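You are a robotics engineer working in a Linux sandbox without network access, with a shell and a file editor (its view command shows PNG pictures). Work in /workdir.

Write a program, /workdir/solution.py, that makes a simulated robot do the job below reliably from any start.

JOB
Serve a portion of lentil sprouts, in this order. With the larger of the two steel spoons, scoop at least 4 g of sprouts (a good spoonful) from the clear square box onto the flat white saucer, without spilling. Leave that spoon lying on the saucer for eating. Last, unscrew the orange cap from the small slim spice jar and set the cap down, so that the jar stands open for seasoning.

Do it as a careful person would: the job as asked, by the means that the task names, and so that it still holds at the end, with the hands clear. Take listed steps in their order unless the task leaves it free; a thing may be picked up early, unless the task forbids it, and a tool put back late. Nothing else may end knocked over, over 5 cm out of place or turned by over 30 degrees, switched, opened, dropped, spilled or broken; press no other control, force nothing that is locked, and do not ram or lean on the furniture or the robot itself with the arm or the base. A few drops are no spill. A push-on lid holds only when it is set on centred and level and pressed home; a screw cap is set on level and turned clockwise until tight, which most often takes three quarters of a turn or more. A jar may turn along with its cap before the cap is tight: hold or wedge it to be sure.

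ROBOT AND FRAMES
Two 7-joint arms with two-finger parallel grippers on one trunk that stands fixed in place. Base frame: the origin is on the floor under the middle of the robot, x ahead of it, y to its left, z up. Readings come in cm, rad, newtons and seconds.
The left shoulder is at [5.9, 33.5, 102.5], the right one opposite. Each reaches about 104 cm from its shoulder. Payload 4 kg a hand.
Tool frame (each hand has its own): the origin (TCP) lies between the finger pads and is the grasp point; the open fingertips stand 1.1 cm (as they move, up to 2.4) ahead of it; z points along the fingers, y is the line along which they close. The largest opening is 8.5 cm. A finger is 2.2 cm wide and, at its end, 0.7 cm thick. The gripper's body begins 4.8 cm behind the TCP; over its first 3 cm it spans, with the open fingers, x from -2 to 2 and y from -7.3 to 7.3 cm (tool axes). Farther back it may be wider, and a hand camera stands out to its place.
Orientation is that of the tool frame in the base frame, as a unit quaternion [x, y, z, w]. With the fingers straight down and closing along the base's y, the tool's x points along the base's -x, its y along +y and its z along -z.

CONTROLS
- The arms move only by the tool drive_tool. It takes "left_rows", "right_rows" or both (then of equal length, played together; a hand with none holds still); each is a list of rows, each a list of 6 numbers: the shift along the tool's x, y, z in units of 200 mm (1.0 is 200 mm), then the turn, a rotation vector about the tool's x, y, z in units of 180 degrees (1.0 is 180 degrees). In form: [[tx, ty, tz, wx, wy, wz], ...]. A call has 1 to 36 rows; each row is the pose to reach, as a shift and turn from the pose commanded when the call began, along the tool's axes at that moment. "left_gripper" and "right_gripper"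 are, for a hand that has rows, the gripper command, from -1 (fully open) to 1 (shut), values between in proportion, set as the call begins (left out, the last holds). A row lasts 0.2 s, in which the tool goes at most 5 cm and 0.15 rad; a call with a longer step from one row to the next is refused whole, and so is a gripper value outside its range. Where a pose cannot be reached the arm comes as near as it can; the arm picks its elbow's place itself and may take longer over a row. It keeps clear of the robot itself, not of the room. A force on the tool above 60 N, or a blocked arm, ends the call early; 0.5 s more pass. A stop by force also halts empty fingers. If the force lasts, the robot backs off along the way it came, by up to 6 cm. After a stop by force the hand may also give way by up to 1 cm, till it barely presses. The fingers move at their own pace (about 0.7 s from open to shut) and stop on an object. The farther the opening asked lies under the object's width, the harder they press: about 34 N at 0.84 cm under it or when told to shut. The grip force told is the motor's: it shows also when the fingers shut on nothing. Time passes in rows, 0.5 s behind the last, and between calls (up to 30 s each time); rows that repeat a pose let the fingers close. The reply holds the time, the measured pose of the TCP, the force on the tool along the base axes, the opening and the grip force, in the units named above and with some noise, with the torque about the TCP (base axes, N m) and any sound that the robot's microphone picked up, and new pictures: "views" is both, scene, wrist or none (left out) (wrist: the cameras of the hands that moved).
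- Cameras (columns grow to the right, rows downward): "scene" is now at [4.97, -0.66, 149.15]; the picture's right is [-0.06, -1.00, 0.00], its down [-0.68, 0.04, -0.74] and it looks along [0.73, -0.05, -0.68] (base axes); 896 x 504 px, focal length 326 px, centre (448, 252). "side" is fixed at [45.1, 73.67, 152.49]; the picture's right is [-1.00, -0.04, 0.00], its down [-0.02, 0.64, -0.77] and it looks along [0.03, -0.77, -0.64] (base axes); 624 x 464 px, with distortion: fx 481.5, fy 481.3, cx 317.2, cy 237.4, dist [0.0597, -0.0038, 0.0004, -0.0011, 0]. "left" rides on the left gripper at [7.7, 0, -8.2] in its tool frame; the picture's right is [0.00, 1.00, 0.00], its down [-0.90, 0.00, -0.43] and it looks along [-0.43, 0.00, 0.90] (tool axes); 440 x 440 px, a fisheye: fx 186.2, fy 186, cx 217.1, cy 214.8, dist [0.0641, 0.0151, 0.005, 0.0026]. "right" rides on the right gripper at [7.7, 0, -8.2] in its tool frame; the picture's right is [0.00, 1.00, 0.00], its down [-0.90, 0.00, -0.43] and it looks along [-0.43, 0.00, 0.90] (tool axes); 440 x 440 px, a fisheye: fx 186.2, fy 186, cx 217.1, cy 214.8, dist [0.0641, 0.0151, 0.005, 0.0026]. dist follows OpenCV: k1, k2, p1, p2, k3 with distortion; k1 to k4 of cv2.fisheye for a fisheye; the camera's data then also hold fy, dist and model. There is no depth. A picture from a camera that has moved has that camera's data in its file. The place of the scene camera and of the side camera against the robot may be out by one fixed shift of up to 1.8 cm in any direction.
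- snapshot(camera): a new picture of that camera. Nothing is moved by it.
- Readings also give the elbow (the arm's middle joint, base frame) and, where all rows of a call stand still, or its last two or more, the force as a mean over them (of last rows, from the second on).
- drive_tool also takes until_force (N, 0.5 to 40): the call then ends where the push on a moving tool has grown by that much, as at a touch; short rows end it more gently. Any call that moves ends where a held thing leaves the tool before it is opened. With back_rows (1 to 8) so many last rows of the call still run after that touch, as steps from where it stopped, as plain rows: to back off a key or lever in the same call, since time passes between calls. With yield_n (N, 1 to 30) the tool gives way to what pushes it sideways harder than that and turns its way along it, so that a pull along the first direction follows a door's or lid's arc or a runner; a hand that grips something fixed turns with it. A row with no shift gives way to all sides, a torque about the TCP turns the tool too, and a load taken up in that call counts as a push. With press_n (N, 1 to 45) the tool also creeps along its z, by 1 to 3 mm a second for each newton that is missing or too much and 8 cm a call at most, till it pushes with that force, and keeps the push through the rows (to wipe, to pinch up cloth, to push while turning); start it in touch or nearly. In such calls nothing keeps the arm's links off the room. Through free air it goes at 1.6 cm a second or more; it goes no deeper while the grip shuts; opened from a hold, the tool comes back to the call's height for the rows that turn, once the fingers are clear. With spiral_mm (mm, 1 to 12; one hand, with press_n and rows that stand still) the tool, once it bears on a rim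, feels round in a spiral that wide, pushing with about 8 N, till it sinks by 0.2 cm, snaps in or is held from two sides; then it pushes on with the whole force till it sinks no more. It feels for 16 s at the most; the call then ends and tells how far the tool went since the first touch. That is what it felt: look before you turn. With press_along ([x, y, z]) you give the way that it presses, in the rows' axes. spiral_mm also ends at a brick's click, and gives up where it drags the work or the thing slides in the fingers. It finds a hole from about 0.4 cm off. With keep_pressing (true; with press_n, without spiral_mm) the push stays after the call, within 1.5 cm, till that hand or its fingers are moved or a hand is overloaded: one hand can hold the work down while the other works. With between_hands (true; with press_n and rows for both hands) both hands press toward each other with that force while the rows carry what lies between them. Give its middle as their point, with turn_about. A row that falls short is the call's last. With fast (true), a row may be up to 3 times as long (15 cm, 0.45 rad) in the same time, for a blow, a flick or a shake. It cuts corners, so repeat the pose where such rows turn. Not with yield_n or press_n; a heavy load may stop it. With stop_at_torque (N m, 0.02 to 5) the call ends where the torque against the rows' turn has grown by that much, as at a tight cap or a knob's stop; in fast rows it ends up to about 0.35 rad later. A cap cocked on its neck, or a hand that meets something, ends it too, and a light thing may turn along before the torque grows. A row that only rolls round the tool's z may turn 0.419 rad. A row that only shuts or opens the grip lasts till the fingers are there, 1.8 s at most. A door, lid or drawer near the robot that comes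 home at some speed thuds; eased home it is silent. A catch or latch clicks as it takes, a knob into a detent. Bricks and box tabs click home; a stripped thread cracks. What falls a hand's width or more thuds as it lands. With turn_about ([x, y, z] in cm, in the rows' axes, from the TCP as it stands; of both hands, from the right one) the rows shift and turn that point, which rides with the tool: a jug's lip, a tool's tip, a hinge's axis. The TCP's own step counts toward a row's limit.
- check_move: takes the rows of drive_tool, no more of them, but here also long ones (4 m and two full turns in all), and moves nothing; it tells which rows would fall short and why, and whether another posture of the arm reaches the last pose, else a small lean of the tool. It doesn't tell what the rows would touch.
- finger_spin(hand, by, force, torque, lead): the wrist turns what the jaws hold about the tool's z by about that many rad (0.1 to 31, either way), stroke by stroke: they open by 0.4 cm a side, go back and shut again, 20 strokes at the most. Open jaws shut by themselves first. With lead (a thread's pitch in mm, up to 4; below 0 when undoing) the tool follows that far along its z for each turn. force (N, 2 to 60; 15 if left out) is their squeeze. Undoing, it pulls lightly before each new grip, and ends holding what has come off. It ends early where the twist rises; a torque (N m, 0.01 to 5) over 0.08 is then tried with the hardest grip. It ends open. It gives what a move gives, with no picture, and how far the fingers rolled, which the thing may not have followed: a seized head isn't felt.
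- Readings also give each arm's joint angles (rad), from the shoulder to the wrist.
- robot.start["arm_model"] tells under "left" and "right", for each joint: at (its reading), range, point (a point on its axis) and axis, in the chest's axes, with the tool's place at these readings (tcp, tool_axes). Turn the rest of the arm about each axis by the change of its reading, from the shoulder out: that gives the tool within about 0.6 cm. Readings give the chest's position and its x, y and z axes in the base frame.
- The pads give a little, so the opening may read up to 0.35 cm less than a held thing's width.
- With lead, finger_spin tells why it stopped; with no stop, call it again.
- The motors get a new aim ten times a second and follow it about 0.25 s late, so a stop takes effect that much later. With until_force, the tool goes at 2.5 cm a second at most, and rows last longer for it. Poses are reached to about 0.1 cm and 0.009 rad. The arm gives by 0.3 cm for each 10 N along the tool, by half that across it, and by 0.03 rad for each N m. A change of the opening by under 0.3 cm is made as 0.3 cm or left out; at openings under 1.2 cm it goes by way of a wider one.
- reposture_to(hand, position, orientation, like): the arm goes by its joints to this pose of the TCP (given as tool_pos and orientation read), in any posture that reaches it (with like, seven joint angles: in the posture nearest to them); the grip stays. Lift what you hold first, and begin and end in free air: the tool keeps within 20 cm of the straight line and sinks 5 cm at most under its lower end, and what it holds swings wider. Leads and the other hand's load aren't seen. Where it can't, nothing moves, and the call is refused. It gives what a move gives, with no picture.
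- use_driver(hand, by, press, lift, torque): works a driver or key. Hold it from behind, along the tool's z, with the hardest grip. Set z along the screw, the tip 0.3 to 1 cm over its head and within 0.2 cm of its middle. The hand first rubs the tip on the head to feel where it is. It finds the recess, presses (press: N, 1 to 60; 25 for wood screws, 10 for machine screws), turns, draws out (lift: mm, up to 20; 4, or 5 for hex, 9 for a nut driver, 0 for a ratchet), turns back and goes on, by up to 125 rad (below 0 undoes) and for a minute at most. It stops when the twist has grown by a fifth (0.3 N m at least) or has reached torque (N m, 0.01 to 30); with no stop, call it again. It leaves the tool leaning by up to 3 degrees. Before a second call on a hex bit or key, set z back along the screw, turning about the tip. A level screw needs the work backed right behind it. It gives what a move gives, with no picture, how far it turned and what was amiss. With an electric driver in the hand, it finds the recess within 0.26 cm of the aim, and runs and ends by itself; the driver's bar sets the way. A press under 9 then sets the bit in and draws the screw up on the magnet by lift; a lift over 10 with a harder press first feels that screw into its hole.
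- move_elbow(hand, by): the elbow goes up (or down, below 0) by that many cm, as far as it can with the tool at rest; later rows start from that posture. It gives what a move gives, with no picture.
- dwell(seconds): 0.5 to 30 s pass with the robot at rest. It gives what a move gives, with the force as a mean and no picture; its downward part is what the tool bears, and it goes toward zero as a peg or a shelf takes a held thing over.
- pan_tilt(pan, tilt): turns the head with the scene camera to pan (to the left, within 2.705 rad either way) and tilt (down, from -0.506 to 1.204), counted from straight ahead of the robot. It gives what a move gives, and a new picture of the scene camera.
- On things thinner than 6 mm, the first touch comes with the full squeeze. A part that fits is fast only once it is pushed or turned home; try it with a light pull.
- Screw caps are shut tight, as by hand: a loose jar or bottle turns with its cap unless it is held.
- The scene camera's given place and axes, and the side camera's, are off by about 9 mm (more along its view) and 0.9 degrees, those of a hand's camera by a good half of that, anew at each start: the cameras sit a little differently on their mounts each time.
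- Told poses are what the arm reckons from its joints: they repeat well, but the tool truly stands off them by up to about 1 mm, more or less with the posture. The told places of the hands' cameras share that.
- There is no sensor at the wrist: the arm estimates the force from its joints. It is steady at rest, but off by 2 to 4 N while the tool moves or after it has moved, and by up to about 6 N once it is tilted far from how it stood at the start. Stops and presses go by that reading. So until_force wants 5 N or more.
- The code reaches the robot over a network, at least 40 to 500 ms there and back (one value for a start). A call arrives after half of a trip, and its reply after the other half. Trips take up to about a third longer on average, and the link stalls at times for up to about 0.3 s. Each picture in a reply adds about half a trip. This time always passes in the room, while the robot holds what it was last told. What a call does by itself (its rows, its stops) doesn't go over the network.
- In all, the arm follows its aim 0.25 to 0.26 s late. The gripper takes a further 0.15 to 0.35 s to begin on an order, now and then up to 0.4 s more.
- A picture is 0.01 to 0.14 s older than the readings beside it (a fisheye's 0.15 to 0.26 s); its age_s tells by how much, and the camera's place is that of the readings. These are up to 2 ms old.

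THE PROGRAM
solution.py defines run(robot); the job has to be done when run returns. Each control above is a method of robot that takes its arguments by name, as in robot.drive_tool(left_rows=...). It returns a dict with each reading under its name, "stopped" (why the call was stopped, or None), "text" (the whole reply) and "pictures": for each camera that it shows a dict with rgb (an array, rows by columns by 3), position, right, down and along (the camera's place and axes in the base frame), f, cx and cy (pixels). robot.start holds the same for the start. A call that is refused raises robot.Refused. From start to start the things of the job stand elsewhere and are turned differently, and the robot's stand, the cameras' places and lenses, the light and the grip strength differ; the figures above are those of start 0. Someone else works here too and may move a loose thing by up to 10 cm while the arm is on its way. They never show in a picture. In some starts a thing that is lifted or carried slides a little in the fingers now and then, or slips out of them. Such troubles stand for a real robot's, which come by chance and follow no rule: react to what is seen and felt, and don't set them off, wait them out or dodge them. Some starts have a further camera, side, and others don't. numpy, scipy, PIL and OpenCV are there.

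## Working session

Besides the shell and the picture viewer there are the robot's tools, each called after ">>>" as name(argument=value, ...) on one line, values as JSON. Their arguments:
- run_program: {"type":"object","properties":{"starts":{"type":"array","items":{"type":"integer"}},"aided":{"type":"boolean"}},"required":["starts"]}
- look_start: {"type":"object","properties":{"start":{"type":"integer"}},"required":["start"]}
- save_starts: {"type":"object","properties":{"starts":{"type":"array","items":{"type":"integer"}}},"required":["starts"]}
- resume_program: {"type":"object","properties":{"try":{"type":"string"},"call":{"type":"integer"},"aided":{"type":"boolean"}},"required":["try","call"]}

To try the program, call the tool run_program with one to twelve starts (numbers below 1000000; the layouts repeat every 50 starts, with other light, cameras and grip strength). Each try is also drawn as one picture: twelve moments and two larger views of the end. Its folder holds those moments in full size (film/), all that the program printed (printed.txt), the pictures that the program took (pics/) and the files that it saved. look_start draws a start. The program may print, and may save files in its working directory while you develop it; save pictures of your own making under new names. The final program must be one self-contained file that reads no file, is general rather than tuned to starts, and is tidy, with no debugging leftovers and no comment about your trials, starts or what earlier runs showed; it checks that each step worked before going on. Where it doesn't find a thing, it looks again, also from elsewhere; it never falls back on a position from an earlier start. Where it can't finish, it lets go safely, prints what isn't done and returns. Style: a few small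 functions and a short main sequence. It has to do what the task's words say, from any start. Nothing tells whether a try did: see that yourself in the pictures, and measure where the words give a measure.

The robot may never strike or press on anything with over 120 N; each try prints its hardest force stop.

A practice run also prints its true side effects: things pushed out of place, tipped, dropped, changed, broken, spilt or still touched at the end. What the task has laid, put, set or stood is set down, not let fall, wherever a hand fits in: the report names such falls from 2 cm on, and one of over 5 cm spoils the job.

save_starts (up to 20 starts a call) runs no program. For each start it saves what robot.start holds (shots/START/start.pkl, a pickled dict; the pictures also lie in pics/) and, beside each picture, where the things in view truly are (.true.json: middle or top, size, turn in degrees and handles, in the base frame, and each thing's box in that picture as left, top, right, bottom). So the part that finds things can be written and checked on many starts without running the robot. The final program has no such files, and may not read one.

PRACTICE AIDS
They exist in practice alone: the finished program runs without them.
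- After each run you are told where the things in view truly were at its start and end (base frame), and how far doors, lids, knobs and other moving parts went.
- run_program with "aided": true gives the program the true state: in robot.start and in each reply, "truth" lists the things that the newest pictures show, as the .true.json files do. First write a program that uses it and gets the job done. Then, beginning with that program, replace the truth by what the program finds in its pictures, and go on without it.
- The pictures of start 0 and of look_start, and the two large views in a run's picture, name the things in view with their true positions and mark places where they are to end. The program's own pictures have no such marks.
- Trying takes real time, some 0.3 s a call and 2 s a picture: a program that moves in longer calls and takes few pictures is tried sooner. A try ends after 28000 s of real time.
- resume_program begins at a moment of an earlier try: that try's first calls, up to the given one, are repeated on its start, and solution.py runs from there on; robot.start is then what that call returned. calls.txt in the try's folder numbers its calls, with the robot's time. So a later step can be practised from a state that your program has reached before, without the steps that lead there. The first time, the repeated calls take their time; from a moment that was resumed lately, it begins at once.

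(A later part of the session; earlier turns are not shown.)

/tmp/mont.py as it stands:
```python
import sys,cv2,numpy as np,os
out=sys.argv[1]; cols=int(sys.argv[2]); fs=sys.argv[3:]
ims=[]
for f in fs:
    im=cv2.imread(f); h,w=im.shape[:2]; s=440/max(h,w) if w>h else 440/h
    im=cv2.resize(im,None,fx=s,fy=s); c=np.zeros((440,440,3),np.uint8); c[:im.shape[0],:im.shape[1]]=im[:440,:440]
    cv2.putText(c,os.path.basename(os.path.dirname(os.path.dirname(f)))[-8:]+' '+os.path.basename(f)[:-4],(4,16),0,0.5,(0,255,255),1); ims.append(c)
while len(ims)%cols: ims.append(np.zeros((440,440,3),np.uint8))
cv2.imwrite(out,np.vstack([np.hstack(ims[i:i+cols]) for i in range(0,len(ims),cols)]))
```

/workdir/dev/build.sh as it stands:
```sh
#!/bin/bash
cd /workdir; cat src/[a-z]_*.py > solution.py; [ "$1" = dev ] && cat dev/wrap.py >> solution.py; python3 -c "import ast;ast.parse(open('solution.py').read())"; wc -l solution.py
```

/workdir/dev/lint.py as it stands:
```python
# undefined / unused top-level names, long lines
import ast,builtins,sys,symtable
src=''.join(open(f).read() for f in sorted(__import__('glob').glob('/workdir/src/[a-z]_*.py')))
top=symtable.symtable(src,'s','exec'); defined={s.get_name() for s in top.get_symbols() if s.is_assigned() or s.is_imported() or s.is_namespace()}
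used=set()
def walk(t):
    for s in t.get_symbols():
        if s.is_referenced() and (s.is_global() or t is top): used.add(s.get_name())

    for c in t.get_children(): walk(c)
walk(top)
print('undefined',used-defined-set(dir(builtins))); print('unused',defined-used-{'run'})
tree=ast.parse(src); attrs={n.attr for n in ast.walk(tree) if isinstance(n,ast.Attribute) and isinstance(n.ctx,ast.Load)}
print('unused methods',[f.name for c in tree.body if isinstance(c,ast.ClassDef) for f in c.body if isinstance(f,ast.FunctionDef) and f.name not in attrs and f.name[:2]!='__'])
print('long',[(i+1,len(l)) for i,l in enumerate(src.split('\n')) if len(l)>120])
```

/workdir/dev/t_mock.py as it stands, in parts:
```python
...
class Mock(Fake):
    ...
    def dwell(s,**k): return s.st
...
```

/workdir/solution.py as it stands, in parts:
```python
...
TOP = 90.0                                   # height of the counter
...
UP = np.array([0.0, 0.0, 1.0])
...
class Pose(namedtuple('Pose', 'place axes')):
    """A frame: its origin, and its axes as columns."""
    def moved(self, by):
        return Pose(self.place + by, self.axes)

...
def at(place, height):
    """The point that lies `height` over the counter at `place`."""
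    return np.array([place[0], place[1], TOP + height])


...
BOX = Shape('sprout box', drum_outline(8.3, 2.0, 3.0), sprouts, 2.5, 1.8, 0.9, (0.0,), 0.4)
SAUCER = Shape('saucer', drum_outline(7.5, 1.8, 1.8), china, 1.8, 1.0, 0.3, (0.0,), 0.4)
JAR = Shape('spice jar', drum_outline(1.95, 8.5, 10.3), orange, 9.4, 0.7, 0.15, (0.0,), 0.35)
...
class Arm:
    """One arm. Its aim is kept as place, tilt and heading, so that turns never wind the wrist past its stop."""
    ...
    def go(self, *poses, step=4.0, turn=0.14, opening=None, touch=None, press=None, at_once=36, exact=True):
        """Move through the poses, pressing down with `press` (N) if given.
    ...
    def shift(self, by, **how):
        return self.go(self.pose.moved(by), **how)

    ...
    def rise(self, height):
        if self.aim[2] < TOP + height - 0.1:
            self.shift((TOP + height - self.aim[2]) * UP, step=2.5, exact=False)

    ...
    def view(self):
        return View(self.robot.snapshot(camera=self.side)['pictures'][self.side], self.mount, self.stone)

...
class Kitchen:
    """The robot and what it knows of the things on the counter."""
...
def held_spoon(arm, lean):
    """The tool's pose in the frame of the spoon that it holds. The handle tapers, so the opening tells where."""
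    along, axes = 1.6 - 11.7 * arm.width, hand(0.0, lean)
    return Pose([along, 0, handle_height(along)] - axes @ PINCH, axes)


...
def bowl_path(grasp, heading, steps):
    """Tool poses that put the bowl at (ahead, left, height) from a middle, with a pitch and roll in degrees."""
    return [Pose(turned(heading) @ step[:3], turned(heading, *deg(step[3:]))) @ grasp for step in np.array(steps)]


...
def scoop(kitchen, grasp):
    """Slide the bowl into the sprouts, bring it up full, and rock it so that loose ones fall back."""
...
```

View /tmp/m1.png

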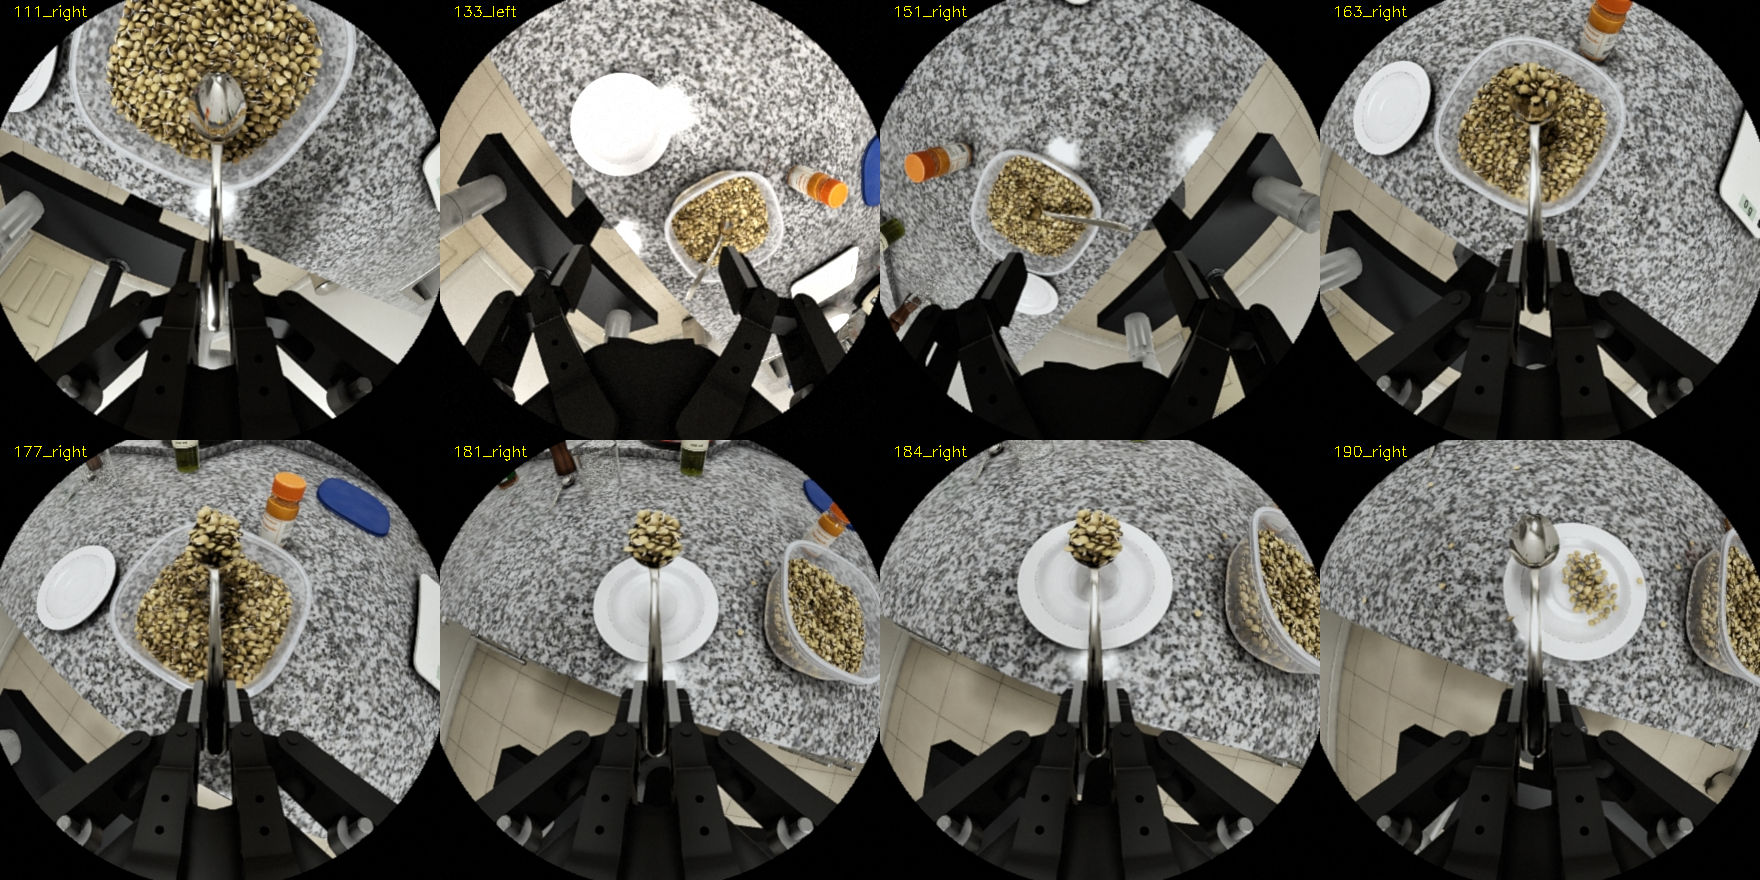

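```bash
cd /workdir; awk '{printf "%s:%s:%s ", $1,$2,substr($4,1,4)} END{print ""}' runs/047_start646/calls.txt | cut -c380-2100;  ls runs/047_start646/pics | grep png | tr '\n' ' '; cd runs/047_start646/pics;  python3 /tmp/mont.py /tmp/m1.png 4 $(ls *_right.png | awk -F_ '$1>100 && $1<163' | tail -12)
```

```text
31:76.6:driv 32:76.7:snap 33:79.3:driv 34:79.4:snap 35:80.8:chec 36:82.6:driv 37:82.7:snap 38:84.4:driv 39:84.5:snap 40:85.8:driv 41:87.7:driv 42:88.7:driv 43:90.5:driv 44:91.9:driv 45:93.8:driv 46:95.0:driv 47:96.3:driv 48:97.4:dwel 49:98.6:driv 50:99.6:driv 51:100.7:dwel 52:102.4:driv 53:104.2:driv 54:106.8:driv 55:107.8:driv 56:108.8:driv 57:111.0:driv 58:112.1:dwel 59:112.2:snap 60:115.9:driv 61:117.0:dwel 62:117.1:snap 63:120.5:driv 64:121.5:dwel 65:121.6:snap 66:124.7:driv 67:125.8:dwel 68:126.0:snap 69:130.1:driv 70:136.3:repo 71:137.4:dwel 72:139.4:driv 73:140.5:dwel 74:140.6:snap 75:144.3:driv 76:145.4:dwel 77:145.5:snap 78:148.6:driv 79:149.7:dwel 80:149.8:snap 81:152.9:driv 82:154.0:dwel 83:154.1:snap 84:182.6:chec 85:188.0:driv 86:188.1:snap 87:189.8:driv 88:189.9:snap 89:191.2:driv 90:193.4:driv 91:194.4:driv 92:196.3:driv 93:197.7:driv 94:199.5:driv 95:201.3:driv 96:201.4:chec 97:206.0:driv 98:206.2:snap 99:208.0:driv 100:208.1:snap 101:209.4:driv 102:209.5:snap 103:211.4:driv 104:213.2:driv 105:215.1:driv 106:216.9:driv 107:218.7:driv 108:220.7:driv 109:222.5:driv 110:224.1:driv 111:224.2:snap 112:224.4:chec 113:227.8:driv 114:228.0:snap 115:229.5:driv 116:229.6:snap 117:229.7:snap 118:229.9:chec 119:233.9:driv 120:239.2:driv 121:243.4:driv 122:243.6:snap 123:244.9:driv 124:245.0:chec 125:246.4:driv 126:246.5:snap 127:247.8:driv 128:248.0:snap 129:248.2:snap 130:248.4:chec 131:249.8:driv 132:251.8:driv 133:253.4:driv 134:255.2:driv 135:256.4:driv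 136:256.6:snap 137:257.6:driv 138:257.8:chec 139:262.2:driv 140:265.7:move 141:265.8:snap 142:267.6:driv 143:267.6:snap 144:269.2:driv 145:269.3:snap 146:271.2:driv 147:271.4:chec 148:271.7:chec 149:272.7:driv 150:275.9:driv 151:277.7:
000_left.png 000_right.png 000_scene.png 000_side.png 006_left.png 010_left.png 014_left.png 017_left.png 022_right.png 026_right.png 030_right.png 033_right.png 038_right.png 040_right.png 042_right.png 046_right.png 048_right.png 073_left.png 077_left.png 080_left.png 084_left.png 091_right.png 095_right.png 098_right.png 102_right.png 106_right.png 108_right.png 120_right.png 122_right.png 124_right.png 134_right.png 137_right.png 139_right.png 140_right.png 146_right.png 151_right.png 153_right.png 154_right.png 161_right.png 167_right.png 169_right.png 171_right.png 179_right.png 204_left.png 214_right.png 
```

View /tmp/m1.png

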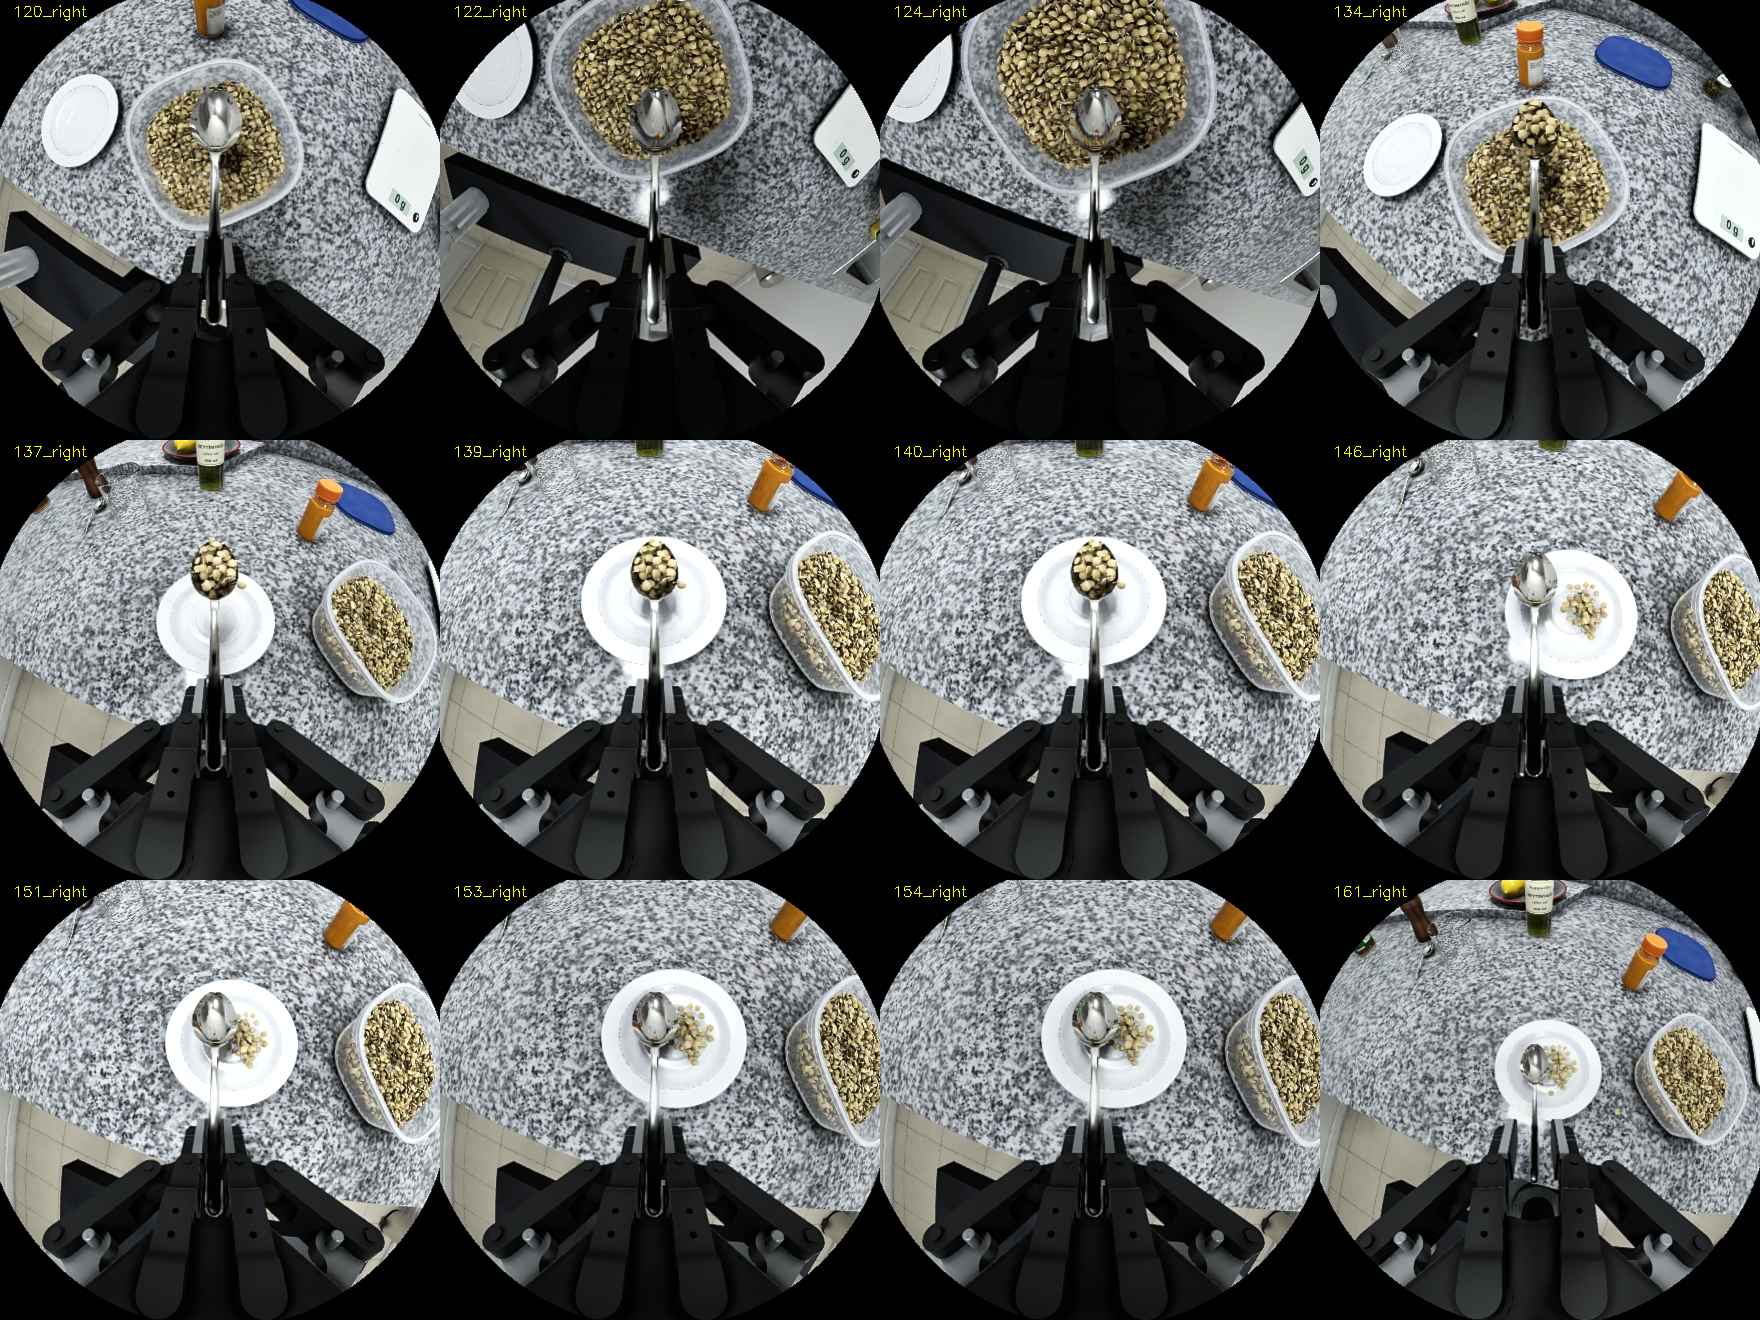

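```bash
cd /workdir; grep -il "scale" dev/*.py runs/0[01]*/solution.py | head -30; grep -h "GRAMS" runs/04[16]*/log.txt | grep sprouts | awk '{print $6}' | tr '\n' ' '; python3 - <<'E'
import cv2,numpy as np
def c(f,x,y,s=80): return cv2.resize(cv2.imread(f)[y:y+s,x:x+s],(640,640),interpolation=cv2.INTER_LANCZOS4)
d='runs/047_start646/pics/'
cv2.imwrite('/tmp/m1.png',np.hstack([c(d+'146_right.png',225,125),c(d+'139_right.png',175,90),c(d+'154_right.png',205,110)]))
E
```

```text
dev/final_a.py
dev/final_b.py
dev/t_bare.py
dev/t_jar.py
dev/util.py
runs/012_start10/solution.py
runs/012_start13/solution.py
runs/012_start23/solution.py
runs/012_start28/solution.py
runs/012_start3/solution.py
runs/012_start36/solution.py
runs/015_start0/solution.py
runs/016_start0/solution.py
runs/017_start1/solution.py
runs/017_start10/solution.py
runs/017_start13/solution.py
runs/017_start2/solution.py
runs/017_start23/solution.py
runs/017_start28/solution.py
runs/017_start33/solution.py
runs/017_start4/solution.py
runs/017_start5/solution.py
runs/017_start6/solution.py
runs/017_start7/solution.py
runs/017_start8/solution.py
12.1 14.4 10.7 17.3 17.1 11.6 13.5 16.9 12.5 15.8 10.7 14.3 14.6 10.9 12.6 20.2 
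```

View /tmp/m1.png

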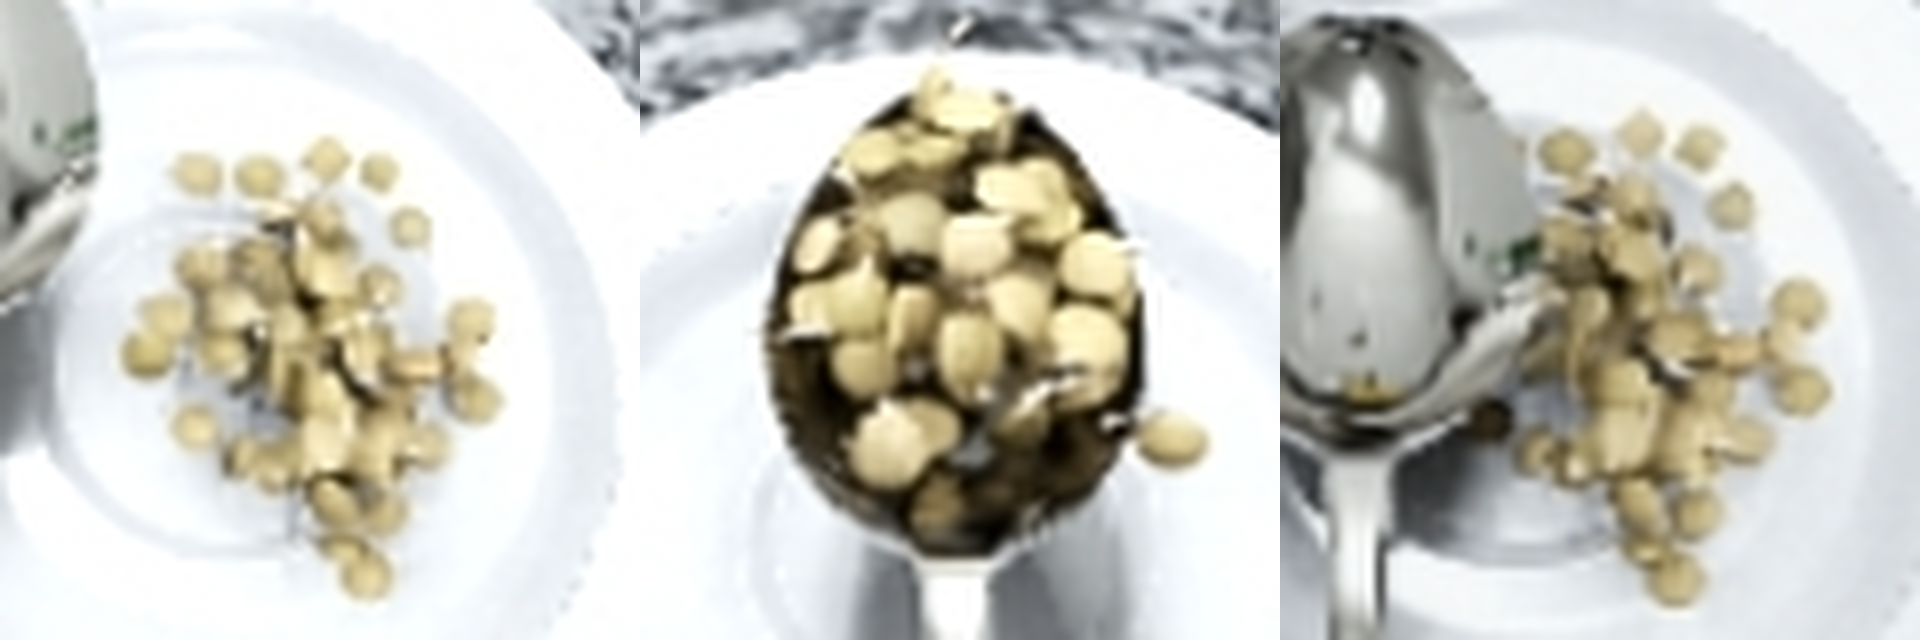

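```bash
cd /workdir; cat > dev/weigh.py <<'E'

def _run(robot):
    k = Kitchen(robot); arm = k.right; lean = 0.5
    k.where = {BOX: Pose(at((55.2, -7.8), 0), np.eye(3)), SAUCER: Pose(at((51, 13.7), 0), np.eye(3)), JAR: Pose(at((73.6, 2.6), 0), np.eye(3))}
    k.to_scale = lambda p: np.full(len(p), 50.)
    arm.view(); arm.rest = 12, arm.pose
    steps = [(0, 0, 12, -10, 0), (0, 0, 5.3, -6, 0), (0, -0.2, 3.6, 0, 0), (-0.8, 0, 3.2, 22, 42),
             (-1.2, 0.2, 3.4, 30, 55), (-1.2, 0.6, 3.8, 35, 70), (-1.2, 1.1, 5, 35, 70), (1.5, 4.5, 6, 5, 0), (3, 2, 13, 10, 0)]
    for n, spot in enumerate([(71, -34.5), (78, -39), (70, -40)]):
        grasp = held_spoon(arm, lean + 0.1)
        if n:
            arm.rise(16); scoop(k, held_spoon(arm, lean))
        arm.shift((TOP + 13.5 - arm.aim[2]) * UP, step=1.0)
        path = [Pose(at(spot, 1.4), np.eye(3)) @ p for p in bowl_path(grasp, 0.0, steps)]
        arm.go(path[0], step=1.5, turn=0.05); arm.view()
        arm.go(*path[1:3], step=1.0, turn=0.07); arm.go(*path[3:-2], step=0.5, turn=0.04)
        arm.go(path[-2], step=1.5, turn=0.1); arm.view(); arm.go(path[-1].moved([-9, -8, 0])); robot.dwell(seconds=2); arm.view()
Arm.release = _release
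E
dev/build.sh dev; cat dev/weigh.py >> solution.py
```

```text
1318 solution.py
```

>>> resume_program(try="047_start646", call=114)

```text
start 646: the program ran to its end; ended at 363 s after 64 calls; force stops 0; side effects: spilled 28 ml or g; spoon is still touched; something was spilt; picture: runs/048_start646/film.png
truly, at the start (base frame, cm): spoon middle [45.1, -41.0, 90.9], turned 137.0 degrees; sprout box middle [55.2, -7.8, 93.3], turned 142.0 degrees; saucer middle [51.0, 13.7, 90.9], turned -90.0 degrees; spice jar middle [73.6, 2.6, 95.0], turned 58.0 degrees; lid middle [73.6, 2.6, 99.4], turned 58.0 degrees; tumbler middle [70.0, 36.7, 94.6], turned -90.0 degrees; bottle cap middle [83.4, 24.3, 108.6], turned -70.0 degrees; kitchen scale tare button middle [63.9, -43.7, 91.9], slid to -0.0 (shut 0.0, open 0.2); oil bottle middle [83.4, 24.3, 99.6], turned -70.0 degrees
truly, at the end (base frame, cm): spoon middle [56.8, -46.0, 106.1], turned 0.0 degrees; sprout box middle [55.2, -7.8, 93.3], turned 142.0 degrees; saucer middle [51.0, 13.7, 90.9], turned -90.0 degrees; spice jar middle [73.6, 2.6, 95.0], turned 58.0 degrees; kitchen scale tare button middle [63.9, -43.7, 91.9], slid to -0.0 (shut 0.0, open 0.2); cereal bowl middle [71.0, -58.0, 93.4], turned -90.0 degrees; kitchen scale middle [72.5, -38.2, 90.9], turned -90.0 degrees; sponge middle [65.0, -74.5, 91.6]; kettle switch middle [84.7, -65.4, 93.8], turned to 0.0 degrees (shut 0.0, open 14.0); dial middle [95.0, -45.0, 94.8], turned to 0.0 degrees (shut 0.0, open 355.0); kitchen timer middle [95.0, -45.0, 91.7], turned -90.0 degrees
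truly, parts that move: kitchen scale tare button slides from 0 (shut) to 2 (open) mm: -0 at the start, -0 to -0 on the way, -0 at the end; mill head turns from 0 (shut) to 360 (open) degrees: 0 at the start, 0 to 0 on the way, 0 at the end; top counter drawer slides from 0 (shut) to 475 (open) mm: 0 at the start, 0 to 0 on the way, 0 at the end; dial turns from 0 (shut) to 355 (open) degrees: 0 at the start, 0 to 0 on the way, 0 at the end; kettle switch turns from 0 (shut) to 14 (open) degrees: 0 at the start, 0 to 0 on the way, 0 at the end; right bowl cupboard door turns from 0 (shut) to 108 (open) degrees: 0 at the start, 0 to 0 on the way, 0 at the end; kettle lid turns from 0 (shut) to 82 (open) degrees: -0 at the start, -0 to -0 on the way, -0 at the end
```

```bash
cd /workdir; cp dev/final_b.py solution.py; cd runs/048_start646/pics; ls *_right.png | tr '\n' ' '; python3 /tmp/mont.py /tmp/m1.png 4 $(ls *_right.png | head -4) $(ls *_right.png | tail -8 | sed -n '1p;2p;7p;8p')
```

```text
138_right.png 139_right.png 143_right.png 149_right.png 152_right.png 155_right.png 158_right.png 160_right.png 172_right.png 178_right.png 181_right.png 185_right.png 187_right.png 189_right.png 201_right.png 207_right.png 210_right.png 
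```

View /tmp/m1.png

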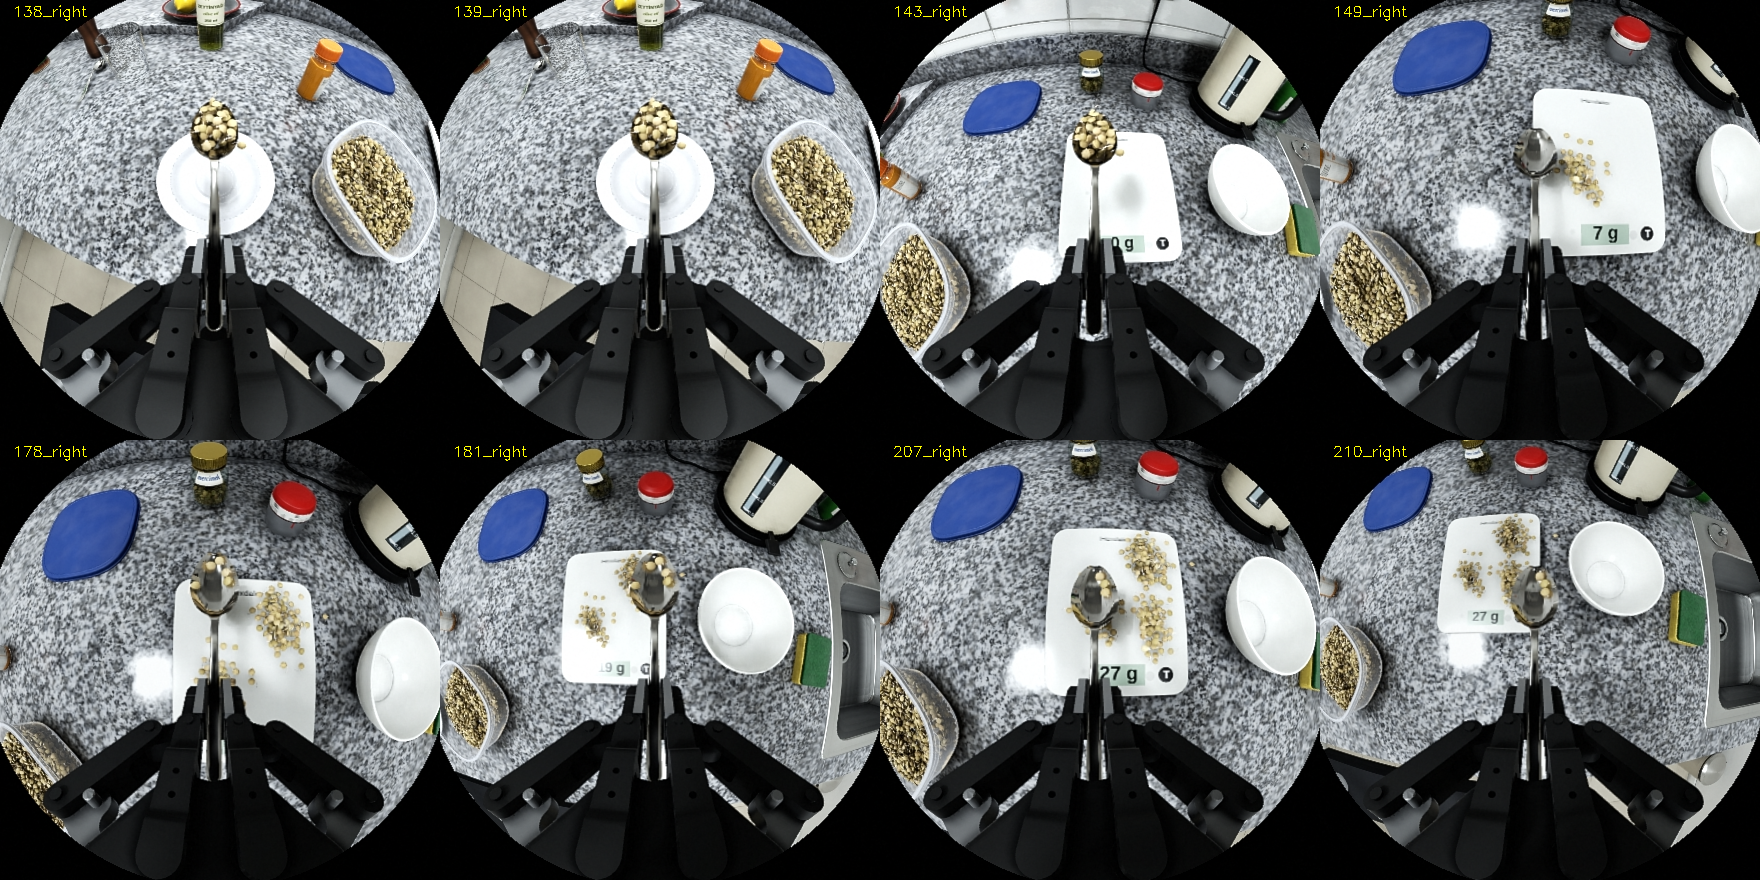

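```bash
cd /workdir; cmp solution.py runs/047_start646/solution.py && echo "same as tested"; python3 dev/lint.py; grep -nE "^(import|from) " solution.py; grep -niE "truth|open\(|pickle|trial|start ?[0-9]|debug|todo" solution.py; grep -n "print(" solution.py; tail -8 solution.py
```

```text
same as tested
undefined set()
unused {'spoon_press'}
unused methods []
long []
5:import contextlib
6:import itertools
7:from collections import namedtuple
9:import cv2
10:import numpy as np
11:from scipy.ndimage import distance_transform_edt, map_coordinates
12:from scipy.optimize import least_squares
13:from scipy.spatial import KDTree
14:from scipy.spatial.transform import Rotation
1209:        print('Trouble:', trouble)
1233:        print('Not done: the sprouts are not served with the spoon on the saucer, and the jar is shut.')
1235:        print('Not done: the sprouts are served, but the jar does not stand open with its cap set down.')


def run(robot):
    kitchen = Kitchen(robot)
    if not attempt(kitchen, serve):
        print('Not done: the sprouts are not served with the spoon on the saucer, and the jar is shut.')
    elif not attempt(kitchen, open_jar):
        print('Not done: the sprouts are served, but the jar does not stand open with its cap set down.')
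```

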